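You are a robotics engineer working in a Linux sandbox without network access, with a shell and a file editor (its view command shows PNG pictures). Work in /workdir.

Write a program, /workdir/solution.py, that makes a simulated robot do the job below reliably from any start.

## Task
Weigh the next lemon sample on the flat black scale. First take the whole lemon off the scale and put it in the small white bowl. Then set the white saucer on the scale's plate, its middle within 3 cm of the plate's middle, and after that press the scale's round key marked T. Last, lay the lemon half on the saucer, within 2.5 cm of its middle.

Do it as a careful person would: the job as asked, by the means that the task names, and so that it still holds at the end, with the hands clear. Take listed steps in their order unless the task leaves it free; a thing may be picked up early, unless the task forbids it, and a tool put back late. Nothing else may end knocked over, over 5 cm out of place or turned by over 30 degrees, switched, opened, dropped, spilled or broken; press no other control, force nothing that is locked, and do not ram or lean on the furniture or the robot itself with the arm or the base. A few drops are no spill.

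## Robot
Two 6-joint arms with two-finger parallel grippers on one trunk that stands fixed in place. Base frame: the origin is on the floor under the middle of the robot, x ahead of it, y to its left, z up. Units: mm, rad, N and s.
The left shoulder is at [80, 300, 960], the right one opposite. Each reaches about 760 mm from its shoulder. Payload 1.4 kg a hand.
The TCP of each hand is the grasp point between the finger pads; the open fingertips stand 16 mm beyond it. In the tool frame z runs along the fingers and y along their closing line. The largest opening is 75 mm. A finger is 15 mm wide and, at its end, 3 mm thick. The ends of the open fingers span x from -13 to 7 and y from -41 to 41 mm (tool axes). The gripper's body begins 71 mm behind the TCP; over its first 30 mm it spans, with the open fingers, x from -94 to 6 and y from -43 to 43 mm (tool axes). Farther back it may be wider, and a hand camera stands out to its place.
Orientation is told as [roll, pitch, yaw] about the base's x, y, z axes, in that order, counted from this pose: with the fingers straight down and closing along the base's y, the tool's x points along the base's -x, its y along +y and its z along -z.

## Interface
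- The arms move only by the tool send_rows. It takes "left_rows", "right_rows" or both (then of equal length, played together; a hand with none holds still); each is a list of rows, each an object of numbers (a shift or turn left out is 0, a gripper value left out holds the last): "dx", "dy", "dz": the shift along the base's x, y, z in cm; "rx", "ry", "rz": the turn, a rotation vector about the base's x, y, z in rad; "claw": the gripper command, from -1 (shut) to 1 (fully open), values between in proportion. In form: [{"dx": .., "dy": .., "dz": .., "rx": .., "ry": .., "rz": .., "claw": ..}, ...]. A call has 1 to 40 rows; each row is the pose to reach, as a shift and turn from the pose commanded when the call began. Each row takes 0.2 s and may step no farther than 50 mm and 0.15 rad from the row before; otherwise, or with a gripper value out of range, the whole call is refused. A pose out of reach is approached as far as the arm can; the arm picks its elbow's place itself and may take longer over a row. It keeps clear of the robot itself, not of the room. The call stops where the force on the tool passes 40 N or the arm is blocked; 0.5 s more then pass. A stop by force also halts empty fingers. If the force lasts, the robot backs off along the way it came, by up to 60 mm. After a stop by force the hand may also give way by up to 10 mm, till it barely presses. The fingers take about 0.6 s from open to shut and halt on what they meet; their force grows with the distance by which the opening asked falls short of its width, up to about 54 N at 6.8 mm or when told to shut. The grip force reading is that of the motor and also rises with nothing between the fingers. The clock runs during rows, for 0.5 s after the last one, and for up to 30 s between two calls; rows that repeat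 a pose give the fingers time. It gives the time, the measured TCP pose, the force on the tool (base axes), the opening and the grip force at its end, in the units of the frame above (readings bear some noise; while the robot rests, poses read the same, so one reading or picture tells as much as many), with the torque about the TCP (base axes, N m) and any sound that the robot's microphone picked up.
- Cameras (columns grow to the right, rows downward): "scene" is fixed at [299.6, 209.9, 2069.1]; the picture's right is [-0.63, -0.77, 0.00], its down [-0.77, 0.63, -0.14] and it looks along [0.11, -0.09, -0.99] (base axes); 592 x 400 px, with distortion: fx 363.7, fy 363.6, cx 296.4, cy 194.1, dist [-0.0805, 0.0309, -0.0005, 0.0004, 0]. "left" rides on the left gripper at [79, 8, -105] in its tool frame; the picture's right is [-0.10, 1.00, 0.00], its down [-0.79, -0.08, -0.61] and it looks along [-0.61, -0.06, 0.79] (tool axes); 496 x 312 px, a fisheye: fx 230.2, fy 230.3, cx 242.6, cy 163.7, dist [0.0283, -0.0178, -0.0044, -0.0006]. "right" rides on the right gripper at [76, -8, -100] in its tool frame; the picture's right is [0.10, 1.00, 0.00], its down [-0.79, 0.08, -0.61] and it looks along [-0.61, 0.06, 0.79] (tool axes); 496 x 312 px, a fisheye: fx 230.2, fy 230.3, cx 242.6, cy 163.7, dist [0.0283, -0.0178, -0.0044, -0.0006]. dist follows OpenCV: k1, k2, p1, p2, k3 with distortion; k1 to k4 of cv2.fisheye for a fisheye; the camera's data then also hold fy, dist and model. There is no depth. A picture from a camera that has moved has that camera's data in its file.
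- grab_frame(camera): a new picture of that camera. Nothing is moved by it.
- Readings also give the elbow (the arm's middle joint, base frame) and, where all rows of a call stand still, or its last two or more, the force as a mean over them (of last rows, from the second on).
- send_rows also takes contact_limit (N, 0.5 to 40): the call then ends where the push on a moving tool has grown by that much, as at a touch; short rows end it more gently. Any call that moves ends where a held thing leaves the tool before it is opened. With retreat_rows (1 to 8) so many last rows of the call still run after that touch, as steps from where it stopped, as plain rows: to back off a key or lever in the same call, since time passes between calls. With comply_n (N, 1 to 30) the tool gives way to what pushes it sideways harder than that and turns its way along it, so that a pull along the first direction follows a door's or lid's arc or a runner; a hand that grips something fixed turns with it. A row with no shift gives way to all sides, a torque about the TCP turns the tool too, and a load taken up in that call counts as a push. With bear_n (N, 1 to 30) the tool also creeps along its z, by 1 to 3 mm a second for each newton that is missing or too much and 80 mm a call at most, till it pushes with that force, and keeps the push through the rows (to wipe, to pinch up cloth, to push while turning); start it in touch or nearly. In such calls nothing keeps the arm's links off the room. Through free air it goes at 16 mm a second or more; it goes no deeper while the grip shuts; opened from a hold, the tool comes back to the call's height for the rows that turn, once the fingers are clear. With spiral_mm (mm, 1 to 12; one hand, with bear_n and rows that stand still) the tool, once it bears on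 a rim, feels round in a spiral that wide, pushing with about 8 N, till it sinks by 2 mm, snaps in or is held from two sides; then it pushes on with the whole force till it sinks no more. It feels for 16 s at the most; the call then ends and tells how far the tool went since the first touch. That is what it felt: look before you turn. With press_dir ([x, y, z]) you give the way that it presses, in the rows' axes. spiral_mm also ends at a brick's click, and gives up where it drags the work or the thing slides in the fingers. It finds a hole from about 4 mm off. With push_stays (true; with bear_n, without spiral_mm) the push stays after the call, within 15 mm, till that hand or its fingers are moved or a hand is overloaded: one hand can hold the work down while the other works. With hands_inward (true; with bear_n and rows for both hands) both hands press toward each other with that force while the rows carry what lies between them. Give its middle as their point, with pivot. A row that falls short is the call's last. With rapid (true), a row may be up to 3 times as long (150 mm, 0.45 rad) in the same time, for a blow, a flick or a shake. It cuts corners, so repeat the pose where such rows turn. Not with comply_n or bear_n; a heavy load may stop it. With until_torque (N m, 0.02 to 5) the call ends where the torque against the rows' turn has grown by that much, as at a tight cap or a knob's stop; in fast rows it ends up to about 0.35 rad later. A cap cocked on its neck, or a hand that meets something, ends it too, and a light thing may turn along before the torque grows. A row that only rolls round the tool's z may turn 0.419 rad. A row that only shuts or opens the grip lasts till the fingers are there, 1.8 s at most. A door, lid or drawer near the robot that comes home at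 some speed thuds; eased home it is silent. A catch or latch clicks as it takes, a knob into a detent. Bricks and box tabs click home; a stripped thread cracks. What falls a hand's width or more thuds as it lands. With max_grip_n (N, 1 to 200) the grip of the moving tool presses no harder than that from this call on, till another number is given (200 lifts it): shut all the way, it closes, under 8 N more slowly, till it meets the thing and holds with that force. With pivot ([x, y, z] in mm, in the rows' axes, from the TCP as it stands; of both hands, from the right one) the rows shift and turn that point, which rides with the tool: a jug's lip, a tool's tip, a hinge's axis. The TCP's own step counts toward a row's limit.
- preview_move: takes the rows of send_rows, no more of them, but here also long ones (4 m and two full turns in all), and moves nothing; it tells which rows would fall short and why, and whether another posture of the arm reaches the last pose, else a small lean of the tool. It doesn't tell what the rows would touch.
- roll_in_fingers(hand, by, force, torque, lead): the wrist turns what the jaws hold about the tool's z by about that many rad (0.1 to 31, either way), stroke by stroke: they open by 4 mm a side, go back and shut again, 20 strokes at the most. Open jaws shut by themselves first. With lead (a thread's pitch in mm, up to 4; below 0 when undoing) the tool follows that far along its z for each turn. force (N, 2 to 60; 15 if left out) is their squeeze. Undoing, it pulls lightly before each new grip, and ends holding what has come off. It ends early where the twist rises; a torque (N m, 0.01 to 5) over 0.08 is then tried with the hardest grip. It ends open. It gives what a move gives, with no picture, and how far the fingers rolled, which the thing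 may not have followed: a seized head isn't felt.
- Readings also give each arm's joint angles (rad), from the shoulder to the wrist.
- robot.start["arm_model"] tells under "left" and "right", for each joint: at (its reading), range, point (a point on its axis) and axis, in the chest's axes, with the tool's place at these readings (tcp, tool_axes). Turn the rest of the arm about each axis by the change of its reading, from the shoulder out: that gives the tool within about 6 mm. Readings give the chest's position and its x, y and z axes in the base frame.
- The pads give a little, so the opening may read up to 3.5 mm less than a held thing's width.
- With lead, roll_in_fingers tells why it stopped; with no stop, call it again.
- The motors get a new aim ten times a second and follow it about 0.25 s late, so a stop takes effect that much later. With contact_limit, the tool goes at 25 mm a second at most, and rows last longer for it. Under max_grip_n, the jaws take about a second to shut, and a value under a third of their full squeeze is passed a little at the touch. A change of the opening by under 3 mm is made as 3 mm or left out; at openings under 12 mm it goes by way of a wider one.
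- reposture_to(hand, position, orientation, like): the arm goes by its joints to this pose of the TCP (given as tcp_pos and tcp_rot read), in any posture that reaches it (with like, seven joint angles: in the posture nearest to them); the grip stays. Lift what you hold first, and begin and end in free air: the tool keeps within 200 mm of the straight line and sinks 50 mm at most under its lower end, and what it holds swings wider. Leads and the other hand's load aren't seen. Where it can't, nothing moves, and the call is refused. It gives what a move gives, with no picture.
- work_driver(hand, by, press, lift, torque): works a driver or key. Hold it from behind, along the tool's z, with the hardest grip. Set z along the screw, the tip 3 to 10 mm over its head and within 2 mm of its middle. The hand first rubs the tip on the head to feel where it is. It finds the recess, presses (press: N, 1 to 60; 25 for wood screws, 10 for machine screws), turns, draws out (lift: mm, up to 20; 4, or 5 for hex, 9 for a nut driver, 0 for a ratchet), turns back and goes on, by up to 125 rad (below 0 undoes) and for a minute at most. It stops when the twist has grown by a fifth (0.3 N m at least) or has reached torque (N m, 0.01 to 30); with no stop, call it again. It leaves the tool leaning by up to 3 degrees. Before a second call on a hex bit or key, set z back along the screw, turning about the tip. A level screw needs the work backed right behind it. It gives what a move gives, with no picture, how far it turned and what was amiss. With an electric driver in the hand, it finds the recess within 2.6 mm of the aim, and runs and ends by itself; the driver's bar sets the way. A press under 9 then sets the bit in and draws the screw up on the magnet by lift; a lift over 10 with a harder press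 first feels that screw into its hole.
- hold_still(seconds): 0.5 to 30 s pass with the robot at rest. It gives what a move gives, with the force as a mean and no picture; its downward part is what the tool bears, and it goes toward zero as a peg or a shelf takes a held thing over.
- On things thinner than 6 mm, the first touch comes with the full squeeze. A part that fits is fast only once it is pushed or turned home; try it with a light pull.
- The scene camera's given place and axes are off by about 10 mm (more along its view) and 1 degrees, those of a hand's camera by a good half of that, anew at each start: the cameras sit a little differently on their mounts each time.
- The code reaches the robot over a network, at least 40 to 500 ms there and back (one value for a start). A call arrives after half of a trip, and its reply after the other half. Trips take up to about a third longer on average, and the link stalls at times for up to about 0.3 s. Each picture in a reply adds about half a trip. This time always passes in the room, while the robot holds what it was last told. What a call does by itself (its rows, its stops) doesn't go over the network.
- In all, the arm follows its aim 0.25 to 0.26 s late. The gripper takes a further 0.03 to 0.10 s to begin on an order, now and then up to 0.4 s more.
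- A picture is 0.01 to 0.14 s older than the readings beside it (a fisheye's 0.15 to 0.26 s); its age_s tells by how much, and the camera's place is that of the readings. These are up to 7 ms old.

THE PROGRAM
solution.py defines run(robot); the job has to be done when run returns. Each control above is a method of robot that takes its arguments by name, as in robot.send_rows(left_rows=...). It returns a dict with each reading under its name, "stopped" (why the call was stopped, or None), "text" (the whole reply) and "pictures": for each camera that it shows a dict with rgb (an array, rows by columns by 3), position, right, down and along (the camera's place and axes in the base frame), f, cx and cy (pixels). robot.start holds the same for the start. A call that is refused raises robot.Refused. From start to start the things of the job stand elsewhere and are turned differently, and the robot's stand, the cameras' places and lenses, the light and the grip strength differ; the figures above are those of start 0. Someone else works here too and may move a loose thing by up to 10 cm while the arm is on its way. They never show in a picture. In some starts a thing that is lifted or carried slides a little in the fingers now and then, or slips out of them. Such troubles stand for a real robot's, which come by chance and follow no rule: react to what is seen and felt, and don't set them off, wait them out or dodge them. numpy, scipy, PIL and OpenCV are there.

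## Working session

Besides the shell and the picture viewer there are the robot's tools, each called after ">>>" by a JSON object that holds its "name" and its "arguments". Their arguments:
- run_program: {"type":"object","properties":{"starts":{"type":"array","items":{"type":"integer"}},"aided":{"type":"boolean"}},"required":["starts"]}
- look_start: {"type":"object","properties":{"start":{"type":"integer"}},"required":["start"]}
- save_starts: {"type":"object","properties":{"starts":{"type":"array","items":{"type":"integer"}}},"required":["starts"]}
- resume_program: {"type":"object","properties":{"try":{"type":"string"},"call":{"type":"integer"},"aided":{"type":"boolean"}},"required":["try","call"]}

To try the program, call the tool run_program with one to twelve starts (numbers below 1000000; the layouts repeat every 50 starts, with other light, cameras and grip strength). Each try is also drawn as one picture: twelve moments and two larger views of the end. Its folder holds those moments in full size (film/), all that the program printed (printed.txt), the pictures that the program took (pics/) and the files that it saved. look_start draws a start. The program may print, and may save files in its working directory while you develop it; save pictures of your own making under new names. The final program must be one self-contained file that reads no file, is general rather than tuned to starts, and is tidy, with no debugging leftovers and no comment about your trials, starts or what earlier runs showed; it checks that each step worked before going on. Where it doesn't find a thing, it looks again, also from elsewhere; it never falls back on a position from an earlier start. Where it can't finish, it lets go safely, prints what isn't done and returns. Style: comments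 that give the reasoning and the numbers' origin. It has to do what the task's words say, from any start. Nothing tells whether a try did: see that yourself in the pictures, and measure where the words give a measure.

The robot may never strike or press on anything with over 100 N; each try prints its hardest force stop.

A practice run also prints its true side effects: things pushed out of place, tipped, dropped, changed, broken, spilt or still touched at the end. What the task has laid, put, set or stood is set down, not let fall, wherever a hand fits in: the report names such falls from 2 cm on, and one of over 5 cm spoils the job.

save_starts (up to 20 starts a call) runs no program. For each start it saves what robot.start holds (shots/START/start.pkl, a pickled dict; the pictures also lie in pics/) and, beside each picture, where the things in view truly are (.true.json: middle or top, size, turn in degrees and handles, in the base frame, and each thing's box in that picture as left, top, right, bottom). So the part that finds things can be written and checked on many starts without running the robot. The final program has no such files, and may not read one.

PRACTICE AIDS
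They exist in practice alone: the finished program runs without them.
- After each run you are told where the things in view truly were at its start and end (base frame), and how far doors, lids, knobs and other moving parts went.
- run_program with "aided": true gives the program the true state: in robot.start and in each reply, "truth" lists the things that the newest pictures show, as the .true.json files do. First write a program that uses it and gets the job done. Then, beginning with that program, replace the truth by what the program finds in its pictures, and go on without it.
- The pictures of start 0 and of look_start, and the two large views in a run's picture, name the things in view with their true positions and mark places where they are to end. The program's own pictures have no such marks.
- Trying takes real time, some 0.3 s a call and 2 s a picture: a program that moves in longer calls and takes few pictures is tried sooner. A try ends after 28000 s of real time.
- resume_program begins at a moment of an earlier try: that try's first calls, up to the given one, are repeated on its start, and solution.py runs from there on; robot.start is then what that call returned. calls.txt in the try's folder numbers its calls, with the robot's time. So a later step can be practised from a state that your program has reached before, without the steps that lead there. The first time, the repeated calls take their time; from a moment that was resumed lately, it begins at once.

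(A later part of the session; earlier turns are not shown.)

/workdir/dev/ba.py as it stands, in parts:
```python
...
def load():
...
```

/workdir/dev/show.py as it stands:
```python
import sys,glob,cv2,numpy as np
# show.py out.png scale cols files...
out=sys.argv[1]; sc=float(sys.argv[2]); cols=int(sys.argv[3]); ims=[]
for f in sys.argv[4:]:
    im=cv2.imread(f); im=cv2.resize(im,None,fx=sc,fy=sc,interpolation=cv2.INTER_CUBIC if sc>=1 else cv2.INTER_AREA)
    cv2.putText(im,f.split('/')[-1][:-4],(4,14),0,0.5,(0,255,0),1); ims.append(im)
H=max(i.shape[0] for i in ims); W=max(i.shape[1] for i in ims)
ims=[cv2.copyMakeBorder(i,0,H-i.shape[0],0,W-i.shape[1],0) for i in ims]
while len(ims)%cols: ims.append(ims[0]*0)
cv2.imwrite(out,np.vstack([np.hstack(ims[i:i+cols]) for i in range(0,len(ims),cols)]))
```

```bash
cd /workdir; cut -c1-260 runs/015_start34/trace.txt | head -120
```

```text
[  0.0] PREPARE  
[  0.0]   search scene saucer True [491.6 249.6 925.4]
[  0.0]   search scene bowl True [ 667.5 -223.   929.9]
[  0.0]   search scene lemon True [617.  -11.7 958.8]
[  0.0]   search scene half True [ 499.  -255.9  951.4]
[  0.0]   search scene scale True [513.4  -5.  938. ]
[  0.0]   view 0 scene saucer:s(100,100)[-14.3  -7.2   3.2] bowl:s(100,100)[-14.2  -2.3   8.9] lemon:s(100,96)[-10.2  -2.5  -8. ] half:s(100,100)[-13.1  -2.9  12.5] scale:s(100,100)[-11.7  -5.   -0. ]
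[  4.8]   travel left [ 260.  300. 1040.] err [-0.5 -1.   0.4]
[  8.3]   travel right [ 260. -300. 1040.] err [-1.6 -1.6  0.1]
[ 12.7]   travel left [ 325.5  121.4 1115. ] err [ 1.   1.2 -2.6]
[ 12.7]   calibrate left True support 0.95 [  8.6  -6.9 -10.6]
[ 12.7]   view 1 left saucer:s(34,95)[-6.2 -4.5 -4.9] bowl:s(100,89)[-8.8 -1.9  2.6] lemon:s(100,95)[-8.  -2.9 -1.8] half:s(100,100)[-8.  -1.7  5. ] scale:s(100,100)[-6.7 -4.4  0. ]
[ 17.6]   travel left [ 260.  300. 1040.] err [ 1.7  0.4 -1.1]
[ 22.0]   travel right [ 328.9 -126.5 1115. ] err [ 1.5  1.7 -2. ]
[ 22.0]   calibrate right False support 0.67 [4.3 4.1 2.4]
[ 24.8]   travel right [ 372. -229. 1115.] err [-1.9  3.5  2.5]
[ 24.8]   calibrate right True support 1.00 [4.4 4.5 1.7]
[ 24.8]   view 2 right saucer:s(100,100)[-4.5 -4.3 -4.2] bowl:s(100,68)[-4.3 -1.   4.5] lemon:s(100,64)[-4.3 -2.3 -0.8] half:s(100,100)[-3.2 -2.4  4.8] scale:s(100,98)[-2.7 -4.3  0. ]
[ 28.8]   travel right [ 260. -300. 1040.] err [-0.  -2.2 -1.6]
[ 28.8] SURVEY  
[ 28.8]   view 3 scene saucer:s(100,100)[-4.4 -4.5 -4.2] bowl:s(100,100)[-4.5 -0.9  4.9] lemon:s(100,96)[-5.1 -2.3 -0.5] half:s(100,100)[-3.1 -2.   4.6] scale:s(100,100)[-3.  -4.2  0. ]
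[ 28.8] PICK RIGHT LEMON c1.1 [620.5 -16.1 967.5] tilt48 side27 roll-50 bend0.61
[ 39.2]   travel right [ 591.9  -76.6 1027.7] err [-0.4 -0.1  5.3]
[ 39.2]   view 4 right saucer:s(73,98)[-3.5 -2.9 -2.8] bowl:h half:h scale:U(100,50)[-1.7 -2.8  0. ] lemon:s(100,89)[-2.8 -0.3 -0.1]
[ 42.3]   glide right [610.1 -41.  994.7] err [2.7 0.2 1.3] [ 0.1 -0.7 -0.1] F [-7.9, -3.1, -3.4]
[ 42.3]   view 5 right saucer:s(57,100)[-3.4 -1.5 -1.2] bowl:h half:h scale:s(100,95)[-0.7 -1.2  0. ] lemon:s(100,84)[-2.6  1.   0.1]
[ 44.7]   glide right [618.8 -21.5 976.8] err [-1.  -0.1  1.2] [0.2 0.3 0.3] F [-7.4, -3.0, -2.7]
[ 44.7]   view 6 right saucer:s(46,100)[-3.2 -0.9 -0.6] bowl:h half:h scale:s(100,96)[-0.4 -0.6  0. ] lemon:s(100,75)[-1.9  1.9  0.2]
[ 51.1]   glide right [625.3  -8.5 964.8] err [-2.   1.8  1.3] [0.5 0.2 0. ] F [7.5, 1.4, 4.4]
[ 51.1]   view 7 right saucer:s(34,84)[-3.2 -0.6 -0.3] bowl:h half:h scale:s(100,96)[-0.2 -0.2  0. ] lemon:s(93,69)[-1.4  2.6  0.2]
[ 52.9]   glide right [625.8  -7.8 964.8] err [ 0.3  0.3 -0.1] [-0.5 -0.2 -0.3] F [-8.9, -4.2, -1.1]
[ 55.0]   fingers right 0 -> 52.6 force 22.6
[ 57.9]   !! stopped in row 12 (right hand): the force on the tool passed its limit at 40 N (the readings are from after the stop); the commanded pose is now the measured one ['stops so far: 1, the hardest at 40 N', 'stopped in row 12 (right hand): the force o
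[ 57.9] SETBACK the right arm was stopped: stopped in row 12 (right hand): the force on the tool passed its limit at 40 N (the readings are from after the stop); the commanded pose is now the measured one
[ 57.9] RECOVER  
[ 57.9] SURVEY  
[ 57.9]   view 8 scene saucer:s(100,100)[-3.2 -0.8 -0.4] bowl:s(100,100)[-0.3  2.   3.1] half:s(100,100)[0.  0.5 1.6] scale:s(86,100)[-0.7 -0.5  0. ]
[ 57.9]      in hand lemon [-1.9  0.  -0.4] axis [-71.7  15.7  67.9] tilt 89.5
[ 57.9] PUT RIGHT LEMON 
[ 57.9]   plan put c2.0 [ 676.5 -218.4  967. ] tilt45 side9 roll-2 bend0.59 
[ 64.6]   !! stopped in row 29 (right hand): the force on the tool passed its limit at 40 N (the readings are from after the stop); the commanded pose is now the measured one ['stops so far: 2, the hardest at 40 N', 'stopped in row 29 (right hand): the force o
[ 64.6] SETBACK the right arm was stopped: stopped in row 29 (right hand): the force on the tool passed its limit at 40 N (the readings are from after the stop); the commanded pose is now the measured one
[ 64.6] RECOVER  
[ 64.6] SURVEY  
[ 64.6]   view 9 scene saucer:s(100,100)[-3.2 -0.9 -0.3] bowl:h half:h scale:s(100,100)[-0.8 -0.6  0. ]
[ 64.6]      in hand lemon [-1.9  0.  -0.4] axis [-71.7  15.7  67.9] tilt 91.2
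[ 64.6]   view 10 left bowl:s(77,67)[-1.1  0.4  2.7] half:s(100,100)[-0.9  0.2  1.3]
[ 64.6]      in hand lemon [-1.9  0.  -0.4] axis [-71.7  15.7  67.9] tilt 91.3
[ 64.6] PUT RIGHT LEMON 
[ 64.6]   plan put c2.0 [ 675.7 -219.4  966.5] tilt45 side-21 roll22 bend0.55 
[ 69.2]   !! stopped in row 17 (right hand): the force on the tool passed its limit at 40 N (the readings are from after the stop); the commanded pose is now the measured one ['stops so far: 3, the hardest at 40 N', 'stopped in row 17 (right hand): the force o
[ 69.2] SETBACK the right arm was stopped: stopped in row 17 (right hand): the force on the tool passed its limit at 40 N (the readings are from after the stop); the commanded pose is now the measured one
[ 69.2] RECOVER  
[ 69.2] SURVEY  
[ 69.2]   view 11 scene saucer:s(100,100)[-1.7 -1.3 -0. ] bowl:h half:h scale:s(100,100)[-0.9 -1.1  0. ]
[ 69.2]      in hand lemon [-1.9  0.  -0.4] axis [-71.7  15.7  67.9] tilt 89.0
[ 69.2]   view 12 left bowl:s(73,71)[-1.1  0.1  2.8] half:s(100,100)[-1.  -0.3  1.2]
[ 69.2]      in hand lemon [-1.9  0.  -0.4] axis [-71.7  15.7  67.9] tilt 89.0
[ 69.2] PUT RIGHT LEMON 
[ 69.2]   plan put c3.9 [ 675.9 -219.5  966.9] tilt51 side-36 roll35 bend0.55 
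[ 72.6]   !! None ['stops so far: 3, the hardest at 40 N']
[ 72.6]   travel right [ 675.9 -219.5 1016.9] err [ 2.8  1.9 12.1]
[ 72.6]   view 13 right saucer:h half:h scale:h lemon:U(66,19)[8.8 0.  2.5] bowl:s(100,93)[5.9 0.7 4.2]
[ 72.6]      in hand lemon [-1.9  0.  -0.4] axis [-71.7  15.7  67.9] tilt 78.5
[ 72.6]   plan put c2.9 [ 683.  -219.   968.4] tilt52 side-36 roll34 bend0.47 
[ 74.8]   !! stopped in row 5 (right hand): the force on the tool passed its limit at 40 N (the readings are from after the stop); the commanded pose is now the measured one ['stops so far: 4, the hardest at 40 N', 'stopped in row 5 (right hand): the force on 
[ 74.8] SETBACK the right arm was stopped: stopped in row 5 (right hand): the force on the tool passed its limit at 40 N (the readings are from after the stop); the commanded pose is now the measured one
[ 74.8] RECOVER  
[ 74.8] SURVEY  
[ 74.8]   view 14 scene saucer:s(100,100)[-1.1 -2.  -1.1] bowl:h half:h scale:s(100,100)[ 1.1 -1.8  0. ]
[ 74.8]      in hand lemon [-1.9  0.  -0.4] axis [-71.7  15.7  67.9] tilt 83.0
[ 74.8]   view 15 left bowl:s(68,82)[ 7.2 -2.   4.3] half:s(100,100)[ 3.7 -0.8  2. ]
[ 74.8]      in hand lemon [-1.9  0.  -0.4] axis [-71.7  15.7  67.9] tilt 83.0
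[ 74.8] PUT RIGHT LEMON 
[ 74.8]   plan put c4.2 [ 673.2 -222.7  968.2] tilt45 side15 roll-16 bend0.55 
[ 77.8]   !! stopped in row 9 (right hand): the force on the tool passed its limit at 40 N (the readings are from after the stop); the commanded pose is now the measured one ['stops so far: 5, the hardest at 40 N', 'stopped in row 9 (right hand): the force on 
[ 77.8] SETBACK the right arm was stopped: stopped in row 9 (right hand): the force on the tool passed its limit at 40 N (the readings are from after the stop); the commanded pose is now the measured one
[ 77.8] RECOVER  
[ 77.8] SURVEY  
[ 77.8]   view 16 scene saucer:s(100,100)[-1.1 -2.1 -1.1] bowl:h half:h scale:s(100,100)[ 1.2 -2.   0. ]
[ 77.8]      in hand lemon [-1.9  0.  -0.4] axis [-71.7  15.7  67.9] tilt 92.5
[ 77.8]   view 17 left bowl:h(29,81) half:s(100,100)[ 3.8 -1.1  2. ]
[ 77.8]      in hand lemon [-1.9  0.  -0.4] axis [-71.7  15.7  67.9] tilt 92.5
[ 77.8]   search right bowl False 
[ 77.8]   view 18 right bowl:U(66,51)[17.1 -3.1  3.4]
[ 77.8]      in hand lemon [-1.9  0.  -0.4] axis [-71.7  15.7  67.9] tilt 92.5
[ 83.5]   !! None ['stops so far: 5, the hardest at 40 N']
[ 83.5]   travel left [ 295.   147.7 1080. ] err [ 0.8 -0.   3. ]
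[ 83.5]   view 19 left bowl:s(64,94)[15.1 -3.4  4.2]
[ 83.5]      in hand lemon [-1.9  0.  -0.4] axis [-71.7  15.7  67.9] tilt 91.3
[ 83.5] PUT RIGHT LEMON 
[ 83.5]   plan put c5.3 [ 670.8 -222.4  968. ] tilt42 side-3 roll10 bend0.55 
[ 90.0]   !! stopped in row 25 (right hand): the arm was blocked; the commanded pose is now the measured one ['stops so far: 6, the hardest at 40 N', 'stopped in row 25 (right hand): the arm was blocked; the commanded pose is now the measured one']
[ 90.0] SETBACK the right arm was stopped: stopped in row 25 (right hand): the arm was blocked; the commanded pose is now the measured one
[ 90.0] RECOVER  
[ 91.1]   !! stopped in row 3 (right hand): the force on the tool passed its limit at 40 N (the readings are from after the stop); the commanded pose is now the measured one ['stops so far: 7, the hardest at 40 N', 'stopped in row 3 (right hand): the force on 
[ 91.1] SETBACK the left arm was stopped: stopped in row 3 (right hand): the force on the tool passed its limit at 40 N (the readings are from after the stop); the commanded pose is now the measured one
[ 91.1] RECOVER  
[ 94.6]   !! None ['stops so far: 7, the hardest at 40 N']
[ 94.6]   travel left [ 260.  300. 1040.] err [ 1.  -1.9  2.8]
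[ 94.6] SURVEY  
[ 94.6]   view 20 scene saucer:s(100,100)[-1.2 -2.1 -1. ] bowl:h half:h scale:s(100,100)[ 1.1 -1.9  0. ]
[ 94.6]      in hand lemon [-1.9  0.  -0.4] axis [-71.7  15.7  67.9] tilt 96.3
[ 94.6]   view 21 left bowl:s(57,91)[15.8 -5.5  3.2] half:s(100,100)[ 6.3 -0.4  2.1]
[ 94.6]      in hand lemon [-1.9  0.  -0.4] axis [-71.7  15.7  67.9] tilt 96.3
[ 94.6] PUT RIGHT LEMON 
[ 94.6]   plan put c6.1 [ 665.8 -225.3  968. ] tilt45 side21 roll-23 bend0.54 
[101.8]   !! None ['stops so far: 7, the hardest at 40 N']
[101.8]   travel right [ 665.8 -225.3 1018. ] err [-8.1 -3.3  3.1]
[101.8]   search right bowl False 
[101.8]   view 22 right saucer:s(80,98)[-0.9 -2.3 -1.5] half:h scale:s(100,100)[ 2.1 -2.1  0. ] lemon:s(41,87)[ 5.1 -7.6  9.2] bowl:U(100,41)[17.2 -5.6  4.5]
[101.8]      in hand lemon [-10.7  -0.9  -6.3] axis [-68.4  16.   71.2] tilt 91.1
[101.8]   view 23 scene bowl:s(41,100)[4.2 1.4 4.7]
[101.8]      in hand lemon [-10.7  -0.9  -6.3] axis [-68.4  16.   71.2] tilt 91.0
[101.8]   plan put NONE 
[101.8] SETBACK the lemon cannot be set down as planned
[101.8] RECOVER  
[101.8] SURVEY  
[101.8]   view 24 scene saucer:s(100,100)[-0.7 -2.3 -1.5] bowl:s(39,100)[2.3 0.9 4.7] half:s(43,100)[ 3.3 -0.9  1.9] scale:s(100,100)[ 2.1 -2.2  0. ]
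[101.8]      in hand lemon [-10.7  -0.9  -6.3] axis [-68.4  16.   71.2] tilt 91.0
```

View /workdir/runs/015_start34/film.png

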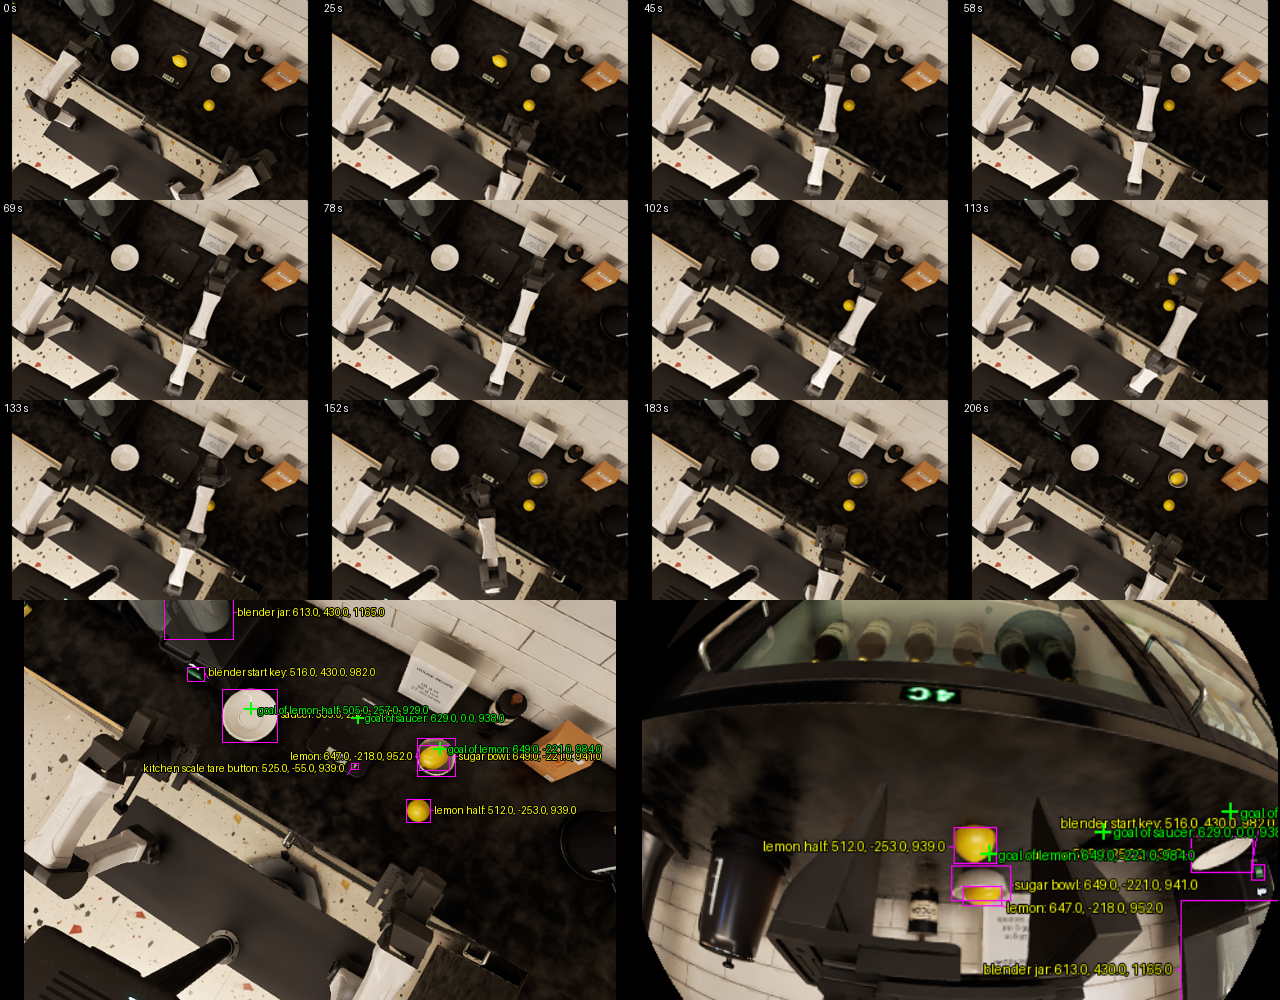

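```bash
cd /workdir; cat > dev/t34.py <<'E'
import pickle,sys,numpy as np
np.set_printoptions(precision=2,suppress=True,linewidth=220)
start,log=pickle.load(open(sys.argv[1]+'/log.pkl','rb'))
for i,(k,a,r) in enumerate(log):
    if k=='rows' and r['t']>50 and 'right_rows' in a:
        print(i,'%.1f'%r['t'],len(a['right_rows']),'STOP' if r['stopped'] else '    ',r['right_tcp_pos'],'F',r['right_ft_force'],'M',r['right_moment'],'q',r['right_joint angles'],'el',r['right_elbow'])
E
python3 dev/t34.py runs/015_start34; cat dev/ann.sh; dev/ann.sh 015_start34 1.3 2 1 2 10 12 15 19
```

```text
20 51.1 5      [623.9, 12.1, 1008.4] F [7.5, 1.4, 4.4] M [-0.01, 0.11, 0.06] q [0.436, 0.874, 0.0, 0.756, 0.583, 1.114, -0.834] el [262.1, -206.1, 1129.0]
22 52.9 5      [627.5, 11.5, 1008.0] F [-8.9, -4.2, -1.1] M [0.05, 0.02, -0.08] q [0.429, 0.888, 0.0, 0.735, 0.586, 1.098, -0.845] el [265.0, -206.0, 1126.1]
23 55.0 4      [628.6, 11.8, 1007.2] F [2.6, 1.2, 4.2] M [-0.1, 0.11, -0.08] q [0.428, 0.895, 0.0, 0.73, 0.585, 1.091, -0.853] el [266.0, -205.8, 1124.9]
24 57.9 12 STOP [615.8, 6.2, 1017.1] F [7.6, 3.0, 1.7] M [-0.05, 0.1, -0.02] q [0.428, 0.906, 0.0, 0.627, 0.737, 1.091, -0.846] el [267.1, -205.1, 1123.1]
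26 64.6 29 STOP [668.4, -207.8, 1029.7] F [12.0, 0.8, 2.9] M [0.02, 0.04, 0.01] q [0.119, 0.85, 0.0, 0.635, 0.77, 1.442, -0.049] el [277.0, -274.0, 1134.0]
29 69.2 17 STOP [665.7, -210.3, 1040.4] F [13.2, 3.1, 4.1] M [0.02, 0.12, -0.02] q [0.23, 0.841, 0.0, 0.632, 0.778, 1.97, 0.36] el [271.0, -250.9, 1136.0]
32 72.6 11      [672.2, -205.1, 1074.0] F [2.2, -1.2, 0.3] M [0.02, 0.04, 0.08] q [0.284, 0.836, 0.0, 0.607, 0.721, 2.218, 0.586] el [266.8, -239.0, 1137.0]
34 74.8 7 STOP [675.6, -206.2, 1025.5] F [15.2, 4.8, 3.5] M [-0.02, 0.11, -0.03] q [0.279, 0.904, 0.0, 0.618, 0.74, 2.208, 0.597] el [279.0, -237.1, 1122.9]
37 77.8 28 STOP [661.7, -208.5, 1005.0] F [-14.0, -4.7, -8.0] M [0.03, 0.06, 0.02] q [0.244, 0.89, 0.0, 0.644, 0.81, 2.025, 0.442] el [279.0, -245.9, 1125.9]
43 90.0 25 STOP [668.5, -208.3, 1051.7] F [-8.0, -0.9, -6.4] M [-0.02, 0.03, -0.03] q [0.148, 0.833, 0.0, 0.6, 0.785, 1.618, 0.204] el [273.0, -268.0, 1138.1]
48 101.8 30      [658.7, -217.3, 1064.3] F [-6.1, 0.1, -5.4] M [-0.02, 0.0, -0.01] q [0.08, 0.749, 0.0, 0.716, 0.747, 1.26, -0.412] el [259.1, -284.1, 1152.9]
52 112.9 40      [602.3, -199.8, 1078.0] F [-7.2, -0.7, -4.2] M [-0.01, -0.13, 0.07] q [0.054, 0.452, 0.0, 1.185, 0.696, 1.403, 1.459] el [195.1, -293.1, 1198.1]
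53 117.1 18      [660.3, -197.5, 1076.2] F [-8.0, -1.4, -5.3] M [0.02, -0.08, 0.07] q [0.07, 0.689, 0.0, 0.846, 0.815, 1.461, 1.848] el [247.0, -287.0, 1164.1]
56 125.5 35      [633.3, -204.9, 1059.7] F [3.4, 0.1, 2.2] M [0.06, 0.03, 0.0] q [0.307, 0.81, 0.0, 0.602, 0.969, 2.279, 0.845] el [261.0, -236.1, 1141.9]
58 127.7 7      [653.1, -202.1, 1049.2] F [-4.8, -2.4, -3.8] M [0.06, -0.14, -0.02] q [0.305, 0.852, 0.0, 0.602, 0.862, 2.281, 0.763] el [269.0, -234.0, 1134.2]
60 130.0 8      [656.7, -201.2, 1021.5] F [7.8, 3.7, 2.1] M [0.0, 0.04, -0.06] q [0.302, 0.887, 0.0, 0.628, 0.841, 2.267, 0.749] el [273.9, -232.9, 1127.0]
62 133.1 11      [652.8, -204.0, 988.8] F [10.9, 4.5, 4.9] M [0.08, 0.21, 0.09] q [0.288, 0.829, 0.0, 0.84, 0.719, 2.222, 0.782] el [266.0, -239.0, 1138.0]
63 134.7 4      [654.0, -204.7, 995.7] F [-0.9, -0.3, 1.0] M [-0.09, 0.04, -0.03] q [0.288, 0.822, 0.0, 0.834, 0.714, 2.232, 0.784] el [264.9, -238.9, 1139.9]
64 137.8 13      [624.5, -188.0, 1038.7] F [3.2, 0.3, 3.2] M [-0.01, 0.05, 0.07] q [0.33, 0.787, 0.0, 0.693, 0.949, 2.236, 0.829] el [256.0, -232.8, 1145.9]
65 143.6 26      [275.4, -301.5, 1059.5] F [1.4, 1.9, 1.4] M [-0.05, -0.02, -0.04] q [0.068, -0.473, 0.0, 1.901, 1.192, 1.688, 0.072] el [-40.0, -307.0, 1195.0]
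67 152.5 40      [449.9, 67.5, 1042.7] F [-5.7, -4.4, -0.8] M [-0.01, 0.05, -0.05] q [0.724, 0.192, 0.0, 1.991, -0.265, 1.211, -1.545] el [113.0, -253.0, 1218.9]
68 156.1 15      [474.5, 121.7, 1035.6] F [-2.8, -3.2, -0.1] M [0.02, 0.02, -0.03] q [0.707, 0.436, 0.0, 1.845, -0.449, 1.016, -1.857] el [160.0, -215.0, 1199.0]
70 158.8 10      [470.9, 158.8, 1017.2] F [-3.9, -3.4, -0.8] M [0.05, -0.1, -0.05] q [0.752, 0.541, 0.0, 1.702, -0.346, 0.998, -1.862] el [174.0, -194.0, 1186.0]
72 161.1 8      [471.2, 185.5, 1006.8] F [-3.3, -3.3, 0.0] M [-0.02, -0.04, 0.07] q [0.794, 0.621, 0.0, 1.614, -0.347, 1.045, -1.845] el [181.9, -175.9, 1174.9]
74 163.2 7      [472.0, 205.0, 999.6] F [-4.2, -4.3, 0.2] M [0.06, -0.09, 0.05] q [0.822, 0.686, 0.0, 1.538, -0.339, 1.073, -1.824] el [187.0, -163.1, 1164.2]
75 165.0 4 STOP [470.9, 203.1, 994.4] F [-0.7, -0.4, -0.3] M [-0.07, -0.01, -0.02] q [0.819, 0.686, 0.0, 1.553, -0.347, 1.065, -1.824] el [187.9, -162.9, 1163.9]
76 166.9 4 STOP [470.9, 203.1, 994.5] F [-0.4, -1.5, -0.1] M [0.0, -0.01, 0.0] q [0.819, 0.686, 0.0, 1.553, -0.347, 1.065, -1.824] el [187.9, -162.9, 1163.9]
77 170.4 12 STOP [463.6, 157.3, 1005.4] F [-0.4, 0.7, 0.1] M [0.01, -0.02, -0.05] q [0.763, 0.532, 0.0, 1.735, -0.346, 1.016, -1.854] el [171.2, -193.0, 1187.0]
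78 171.7 4      [463.5, 157.3, 1005.5] F [-0.2, -0.1, -0.5] M [0.03, 0.02, 0.03] q [0.763, 0.532, 0.0, 1.735, -0.346, 1.016, -1.854] el [171.2, -193.0, 1187.0]
79 174.5 11      [458.0, 112.4, 1022.6] F [2.6, 3.7, -0.6] M [0.03, -0.01, -0.06] q [0.696, 0.386, 0.0, 1.871, -0.305, 0.96, -1.897] el [152.1, -223.0, 1204.9]
80 183.1 40      [294.1, -227.1, 1059.1] F [0.3, 1.8, 1.1] M [-0.03, 0.04, 0.06] q [0.337, -0.48, 0.0, 1.957, 1.021, 1.614, -0.037] el [-35.9, -334.2, 1194.0]
81 186.7 15      [265.6, -293.0, 1061.6] F [0.1, 0.9, -2.1] M [0.04, -0.05, 0.06] q [0.066, -0.522, 0.0, 1.92, 1.203, 1.637, 0.093] el [-51.0, -307.0, 1189.2]
83 194.2 31 STOP [385.9, 150.3, 1032.9] F [-0.2, -0.1, -0.4] M [0.04, -0.01, 0.01] q [0.864, 0.307, 0.0, 2.005, -0.496, 1.569, 1.599] el [124.8, -223.8, 1211.9]
84 196.1 4 STOP [386.3, 149.9, 1032.9] F [-0.8, -0.4, -0.4] M [-0.01, -0.03, 0.01] q [0.864, 0.307, 0.0, 2.007, -0.496, 1.567, 1.599] el [124.8, -223.8, 1211.9]
85 199.4 11 STOP [358.4, 115.4, 1050.9] F [-0.2, -0.1, -0.4] M [0.01, 0.03, 0.0] q [0.859, 0.12, 0.0, 2.159, -0.461, 1.56, 1.593] el [93.9, -261.1, 1222.0]
86 206.2 31      [270.3, -294.5, 1058.8] F [-1.1, 1.1, -1.8] M [-0.03, -0.04, -0.05] q [0.051, -0.494, 0.0, 1.913, 1.199, 1.621, 0.08] el [-44.9, -305.1, 1192.9]
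#!/bin/bash
# ann.sh run scale cols ids...
r=$(ls -d /workdir/runs/$1* | head -1); sc=$2; c=$3; shift 3
python3 /workdir/dev/show.py /workdir/v/a.png $sc $c $(for i in "$@"; do printf "$r/ann_%03d.jpg " $i; done)
```

View /workdir/v/a.png

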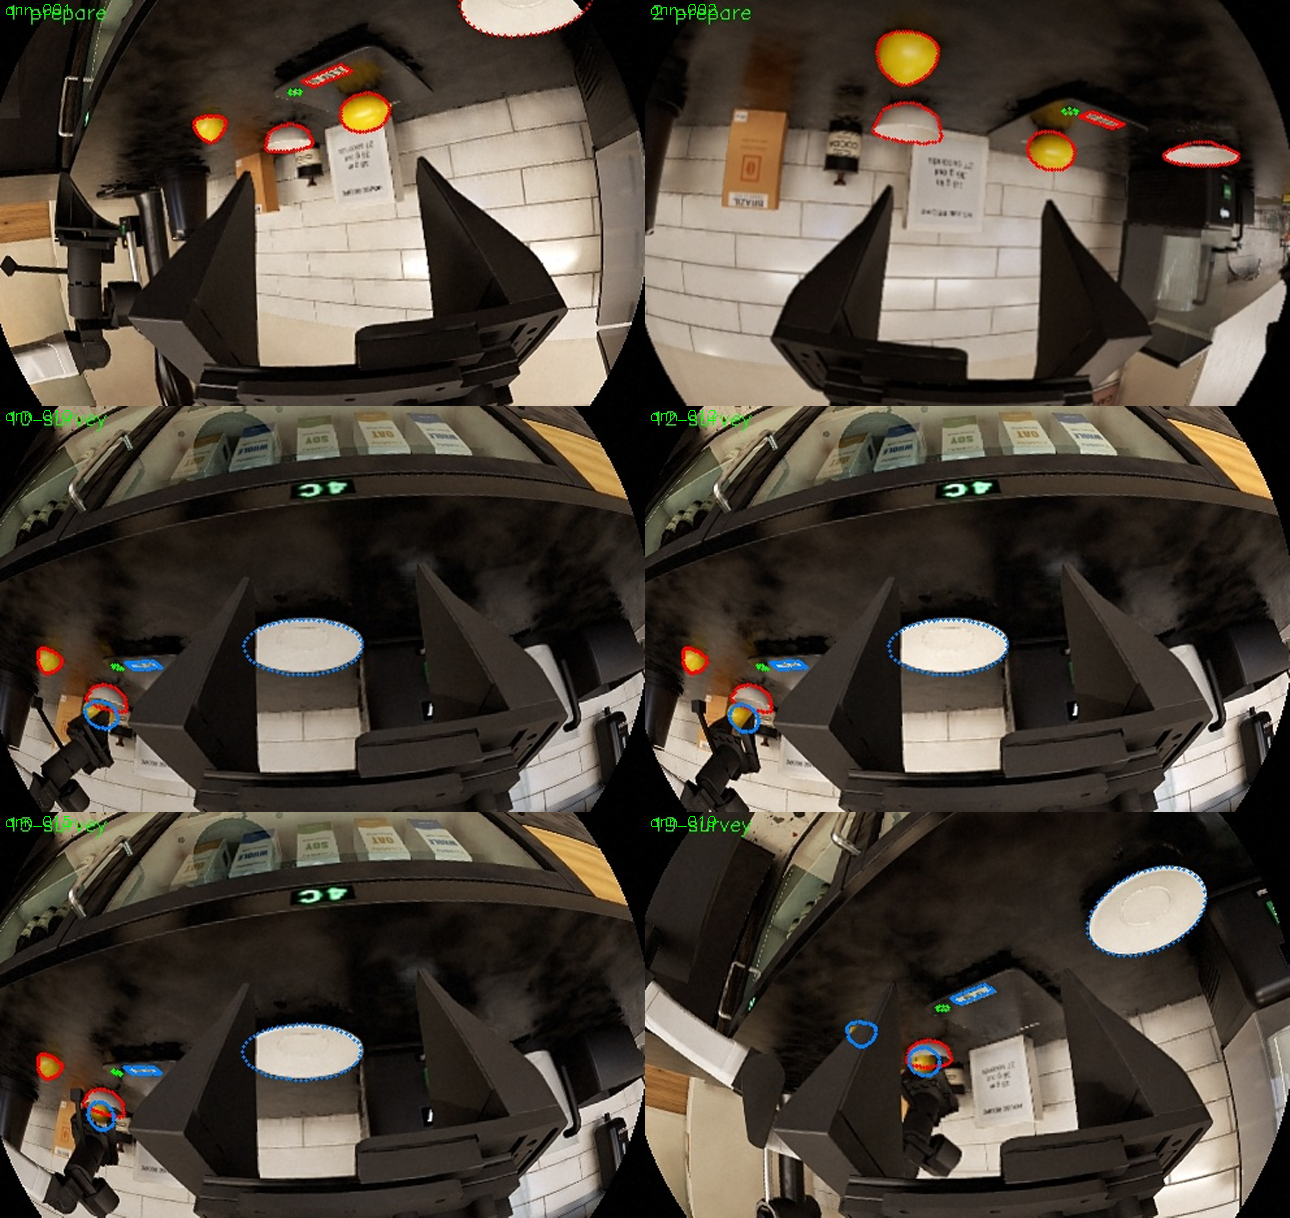

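```bash
cd /workdir; cut -c1-330 runs/015_start34/trace.txt | sed -n '120,220p' | grep -v "in hand"
```

```text
[101.8] PUT RIGHT LEMON 
[101.8]   plan put c17.1 [ 656.5 -207.4  971.6] tilt24 side-1 roll106 bend0.29 
[112.9]   !! None ['stops so far: 7, the hardest at 40 N']
[117.1]   !! None ['stops so far: 7, the hardest at 40 N']
[117.1]   travel right [ 656.5 -207.4 1021.6] err [-0.8  0.3  7.4]
[117.1]   view 25 right saucer:h half:s(100,100)[ 3.6 -0.8  1.8] scale:h lemon:s(55,100)[-0.7 -3.5 -0.8] bowl:s(57,88)[-0.5 -0.2  4.7]
[117.1]   plan put NONE 
[117.1] SETBACK the lemon cannot be set down as planned
[117.1] RECOVER  
[117.1] SURVEY  
[117.1]   view 26 scene saucer:s(100,100)[-0.9 -2.5 -1.5] bowl:s(34,95)[0.4 0.3 4.8] half:s(48,100)[ 3.  -0.9  1.8] scale:s(100,100)[ 1.7 -2.3  0. ]
[117.1] PUT RIGHT LEMON 
[117.1]   plan put c7.0 [ 649.3 -219.1  967.7] tilt48 side-39 roll45 bend0.50 
[125.5]   !! None ['stops so far: 7, the hardest at 40 N']
[125.5]   travel right [ 649.3 -219.1 1017.7] err [-17.5  -0.7   1.2]
[125.5]   view 27 right saucer:h half:h(25,86) scale:h lemon:s(59,85)[ 6.5 -0.3  4.6] bowl:s(100,96)[2.2 1.  4.8]
[125.5]   plan put c3.0 [ 650.4 -217.6  968.1] tilt49 side-40 roll44 bend0.54 
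[127.7]   !! None ['stops so far: 7, the hardest at 40 N']
[127.7]   glide right [ 650.4 -217.6 1018.1] err [  0.5  -1.1 -11.2] [-0.5  0.9 -0.4] F [-4.8, -2.4, -3.8]
[127.7]   view 28 right saucer:h half:h scale:h lemon:s(48,67)[ 8.2 -1.2  4.3] bowl:s(91,96)[3.9 0.2 4.8]
[127.7]   plan put c3.1 [ 651.6 -218.   968.6] tilt49 side-40 roll43 bend0.51 
[130.0]   !! None ['stops so far: 7, the hardest at 40 N']
[130.0]   glide right [ 651.6 -218.   978.6] err [0.4 0.3 1. ] [-0.5  0.6  0.2] F [7.8, 3.7, 2.1]
[130.0]   view 29 right saucer:h half:h scale:h lemon:h(52,48) bowl:s(75,71)[ 3.7 -0.5  4.7]
[130.0]   plan put c3.0 [ 651.4 -218.7  968.5] tilt49 side-40 roll43 bend0.54 
[130.0] LET_GO RIGHT LEMON 
[133.1]   !! None ['stops so far: 7, the hardest at 40 N']
[134.7]   !! None ['stops so far: 7, the hardest at 40 N']
[134.7]   fingers right 66 -> 66.4 force 0.0
[137.8]   !! None ['stops so far: 7, the hardest at 40 N']
[137.8]   glide right [ 626.5 -205.  1008.5] err [-7.1  0.3 -8.4] [0.4 2.  0.5] F [3.2, 0.3, 3.2]
[143.6]   !! None ['stops so far: 7, the hardest at 40 N']
[143.6]   travel right [ 260. -300. 1040.] err [ 5.  -7.8  1.6]
[143.6] SURVEY  
[143.6]   view 30 scene saucer:s(100,100)[-0.4 -3.7 -1.8] bowl:s(91,100)[ 3.3 -1.2  5. ] lemon:s(98,98)[ 3.4 -1.8  4.6] half:s(100,100)[ 3.4 -2.7  2.1] scale:s(100,100)[ 2.2 -3.5  0.1]
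[143.6] PICK RIGHT SAUCER c1.3 [496.  182.1 941.1] tilt66 side30 roll-104 bend1.27
[152.5]   !! None ['stops so far: 7, the hardest at 40 N']
[156.1]   !! None ['stops so far: 7, the hardest at 40 N']
[156.1]   travel right [483.4 100.9 977.7] err [5.9 7.1 6.3]
[156.1]   view 31 right bowl:h lemon:h half:h scale:h(43,67) saucer:s(93,96)[-1.6 -3.  -1.4]
[158.8]   !! None ['stops so far: 7, the hardest at 40 N']
[158.8]   glide right [487.9 142.2 959.8] err [1.  0.2 3.2] [ 0.4 -0.3  0.4] F [-3.9, -3.4, -0.8]
[158.8]   view 32 right bowl:h lemon:h half:h scale:h saucer:s(93,94)[-3.4 -1.6 -1.1]
[161.1]   !! None ['stops so far: 7, the hardest at 40 N']
[161.1]   glide right [489.9 168.  949. ] err [ 0.9 -0.3  1.6] [-0.  -0.5  0.1] F [-3.3, -3.3, 0.0]
[161.1]   view 33 right bowl:h lemon:h half:h scale:h saucer:s(91,96)[-4.4 -0.9 -1.2]
[163.2]   !! None ['stops so far: 7, the hardest at 40 N']
[165.0]   !! stopped in row 4 (right hand): the arm was blocked; the commanded pose is now the measured one ['stops so far: 8, the hardest at 40 N', 'stopped in row 4 (right hand): the arm was blocked; the commanded pose is now the measured one']
[165.0] SETBACK the right arm was stopped: stopped in row 4 (right hand): the arm was blocked; the commanded pose is now the measured one
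[165.0] RECOVER  
[166.9]   !! stopped in row 4 (right hand): the arm was blocked; the commanded pose is now the measured one ['stops so far: 9, the hardest at 40 N', 'stopped in row 4 (right hand): the arm was blocked; the commanded pose is now the measured one']
[166.9]   fingers right 25.0 -> 24.8 force 0.0
[170.4]   !! stopped in row 12 (right hand): the arm was blocked; the commanded pose is now the measured one ['stops so far: 10, the hardest at 40 N', 'stopped in row 12 (right hand): the arm was blocked; the commanded pose is now the measured one']
[170.4] SETBACK the right arm was stopped: stopped in row 12 (right hand): the arm was blocked; the commanded pose is now the measured one
[170.4] RECOVER  
[171.7]   !! None ['stops so far: 10, the hardest at 40 N']
[171.7]   fingers right 25.0 -> 24.8 force 0.1
[174.5]   !! None ['stops so far: 10, the hardest at 40 N']
[174.5]   glide right [475.2  94.2 972.8] err [ 0.5  0.9 -1.7] [-0.  -0.1  0.1] F [2.6, 3.7, -0.6]
[183.1]   !! None ['stops so far: 10, the hardest at 40 N']
[186.7]   !! None ['stops so far: 10, the hardest at 40 N']
[186.7]   travel right [ 260. -300. 1040.] err [-1.9 -1.   0.7]
[186.7] SURVEY  
[186.7]   view 34 scene saucer:s(100,100)[-1.3 -3.2 -1.1] bowl:s(86,100)[ 2.5 -1.3  4.1] lemon:s(98,100)[ 3.2 -1.5  3.5] half:s(100,100)[ 2.9 -2.5  1.3] scale:s(100,100)[ 1.7 -3.2  0. ]
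[186.7] PICK RIGHT SAUCER c1.4 [457.6 198.8 941.1] tilt66 side-0 roll92 bend1.38
[194.2]   !! stopped in row 31 (right hand): the arm was blocked; the commanded pose is now the measured one ['stops so far: 11, the hardest at 40 N', 'stopped in row 31 (right hand): the arm was blocked; the commanded pose is now the measured one']
[194.2] SETBACK the right arm was stopped: stopped in row 31 (right hand): the arm was blocked; the commanded pose is now the measured one
[194.2] RECOVER  
[196.1]   !! stopped in row 4 (right hand): the arm was blocked; the commanded pose is now the measured one ['stops so far: 12, the hardest at 40 N', 'stopped in row 4 (right hand): the arm was blocked; the commanded pose is now the measured one']
[196.1]   fingers right 25.0 -> 24.6 force 0.1
[199.4]   !! stopped in row 11 (right hand): the arm was blocked; the commanded pose is now the measured one ['stops so far: 13, the hardest at 40 N', 'stopped in row 11 (right hand): the arm was blocked; the commanded pose is now the measured one']
[199.4] SETBACK the right arm was stopped: stopped in row 11 (right hand): the arm was blocked; the commanded pose is now the measured one
[199.4] GIVE_UP  
[199.4] RECOVER  
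[206.2]   !! None ['stops so far: 13, the hardest at 40 N']
[206.2]   travel right [ 260. -300. 1040.] err [ 0.   0.  -0.8]
```

```bash
cd /workdir; cat > dev/t_elb.py <<'E'
import pickle,sys,glob,numpy as np
np.set_printoptions(precision=2,suppress=True,linewidth=220)
for d in sorted(glob.glob('runs/01[2-5]_*')):
    try: start,log=pickle.load(open(d+'/log.pkl','rb'))
    except Exception as e: continue
    out=[]
    for h in ('left','right'):
        R=[(r[h+'_joint angles'][3],np.linalg.norm(r[h+'_ft_force'])) for k,a,r in log if k=='rows' and h+'_rows' in a and 'contact_limit' not in a]
        R=np.array(R); i=R[:,0].argmin(); m=R[:,0]<1.0
        out.append('%s min elbow %.2f F %4.1f maxF %4.1f tq %.2f'%(h[0],R[i,0],R[i,1],R[:,1].max(), np.max(R[m,1]*0.25*np.sin(R[m,0]-0.24)) if m.any() else 0))
    print(d,' | '.join(out))
E
python3 dev/t_elb.py
```

```text
runs/012_start10 l min elbow 0.68 F  4.6 maxF 13.9 tq 2.00 | r min elbow 0.62 F  3.7 maxF 10.9 tq 1.67
runs/012_start12 l min elbow 1.64 F  3.1 maxF  4.8 tq 0.00 | r min elbow 0.55 F  7.4 maxF 12.4 tq 1.58
runs/012_start2 l min elbow 1.76 F  1.7 maxF  5.8 tq 0.00 | r min elbow 0.45 F  2.3 maxF 11.6 tq 1.40
runs/012_start27 l min elbow 0.68 F 11.2 maxF 11.2 tq 1.60 | r min elbow 0.61 F  3.2 maxF  8.9 tq 1.29
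runs/012_start4 l min elbow 1.61 F  4.3 maxF  4.3 tq 0.00 | r min elbow 0.59 F  4.5 maxF 14.1 tq 1.95
runs/012_start5 l min elbow 1.62 F  4.1 maxF  5.6 tq 0.00 | r min elbow 0.65 F  4.6 maxF  9.7 tq 1.28
runs/012_start7 l min elbow 0.62 F  2.2 maxF 10.9 tq 1.77 | r min elbow 0.63 F  4.8 maxF  7.3 tq 0.99
runs/012_start74 l min elbow 1.63 F  3.3 maxF  5.5 tq 0.00 | r min elbow 0.61 F  7.6 maxF  9.2 tq 1.25
runs/013_start10 l min elbow 0.66 F  8.2 maxF 14.7 tq 1.54 | r min elbow 0.47 F  8.3 maxF  8.3 tq 1.02
runs/013_start13 l min elbow 1.65 F  3.7 maxF  6.1 tq 0.00 | r min elbow 0.52 F  4.3 maxF  9.3 tq 1.47
runs/013_start14 l min elbow 0.62 F  6.4 maxF 14.9 tq 1.59 | r min elbow 0.56 F  7.2 maxF 12.6 tq 1.33
runs/013_start16 l min elbow 1.60 F  3.9 maxF  3.9 tq 0.00 | r min elbow 0.56 F  6.3 maxF 12.5 tq 1.68
runs/013_start17 l min elbow 1.85 F  1.5 maxF  2.9 tq 0.00 | r min elbow 0.62 F  9.3 maxF 11.6 tq 1.57
runs/013_start19 l min elbow 0.99 F  4.2 maxF  6.7 tq 0.97 | r min elbow 0.57 F  8.4 maxF 15.8 tq 2.00
runs/013_start20 l min elbow 1.81 F  0.7 maxF  2.5 tq 0.00 | r min elbow 0.63 F  5.3 maxF  9.2 tq 1.17
runs/013_start21 l min elbow 0.67 F  7.8 maxF  9.8 tq 1.10 | r min elbow 0.66 F  7.5 maxF  8.6 tq 1.31
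runs/013_start23 l min elbow 1.63 F  3.6 maxF  5.4 tq 0.00 | r min elbow 0.59 F  1.2 maxF 12.3 tq 1.14
runs/013_start26 l min elbow 0.72 F  9.1 maxF 13.0 tq 1.65 | r min elbow 0.47 F  5.0 maxF  9.2 tq 1.21
runs/014_start14 l min elbow 0.64 F 11.2 maxF 15.3 tq 1.68 | r min elbow 0.56 F 13.8 maxF 13.8 tq 1.16
runs/014_start17 l min elbow 1.84 F  0.8 maxF  4.9 tq 0.00 | r min elbow 0.61 F  8.2 maxF  9.3 tq 1.17
runs/014_start19 l min elbow 1.64 F  3.5 maxF  5.3 tq 0.00 | r min elbow 0.61 F  3.1 maxF 11.9 tq 1.60
runs/014_start21 l min elbow 1.83 F  1.3 maxF  5.4 tq 0.00 | r min elbow 0.64 F  7.9 maxF 14.9 tq 1.68
runs/014_start32 l min elbow 0.58 F  9.8 maxF  9.8 tq 1.31 | r min elbow 0.61 F  8.3 maxF  8.8 tq 0.99
runs/014_start35 l min elbow 0.63 F  2.3 maxF  6.2 tq 0.75 | r min elbow 0.61 F 11.8 maxF 11.8 tq 1.28
runs/014_start48 l min elbow 0.67 F  5.0 maxF  8.9 tq 1.35 | r min elbow 0.59 F  5.0 maxF  8.5 tq 1.34
runs/015_start29 l min elbow 1.63 F  3.8 maxF  5.3 tq 0.00 | r min elbow 0.66 F  3.1 maxF 12.4 tq 1.57
runs/015_start30 l min elbow 0.65 F  4.1 maxF  9.7 tq 1.21 | r min elbow 0.64 F  3.3 maxF 10.4 tq 1.33
runs/015_start31 l min elbow 1.62 F  3.8 maxF  5.6 tq 0.00 | r min elbow 0.63 F  2.9 maxF  8.6 tq 1.19
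runs/015_start33 l min elbow 1.84 F  4.3 maxF  5.4 tq 0.00 | r min elbow 0.55 F  5.2 maxF  9.9 tq 1.04
runs/015_start34 l min elbow 1.62 F  3.9 maxF  7.2 tq 0.00 | r min elbow 0.60 F 10.3 maxF 16.8 tq 1.80
runs/015_start36 l min elbow 0.64 F  4.8 maxF  8.7 tq 1.25 | r min elbow 0.58 F  7.1 maxF  9.9 tq 1.38
runs/015_start37 l min elbow 1.58 F  4.7 maxF  4.7 tq 0.00 | r min elbow 0.65 F  3.1 maxF  8.3 tq 1.22
runs/015_start38 l min elbow 1.67 F  2.8 maxF  6.0 tq 0.00 | r min elbow 0.60 F  3.3 maxF 10.2 tq 1.38
runs/015_start39 l min elbow 1.64 F  3.1 maxF  5.0 tq 0.00 | r min elbow 0.52 F  1.9 maxF 10.3 tq 1.30
runs/015_start40 l min elbow 1.62 F  3.9 maxF  5.1 tq 0.00 | r min elbow 0.68 F  1.9 maxF 15.3 tq 2.02
```

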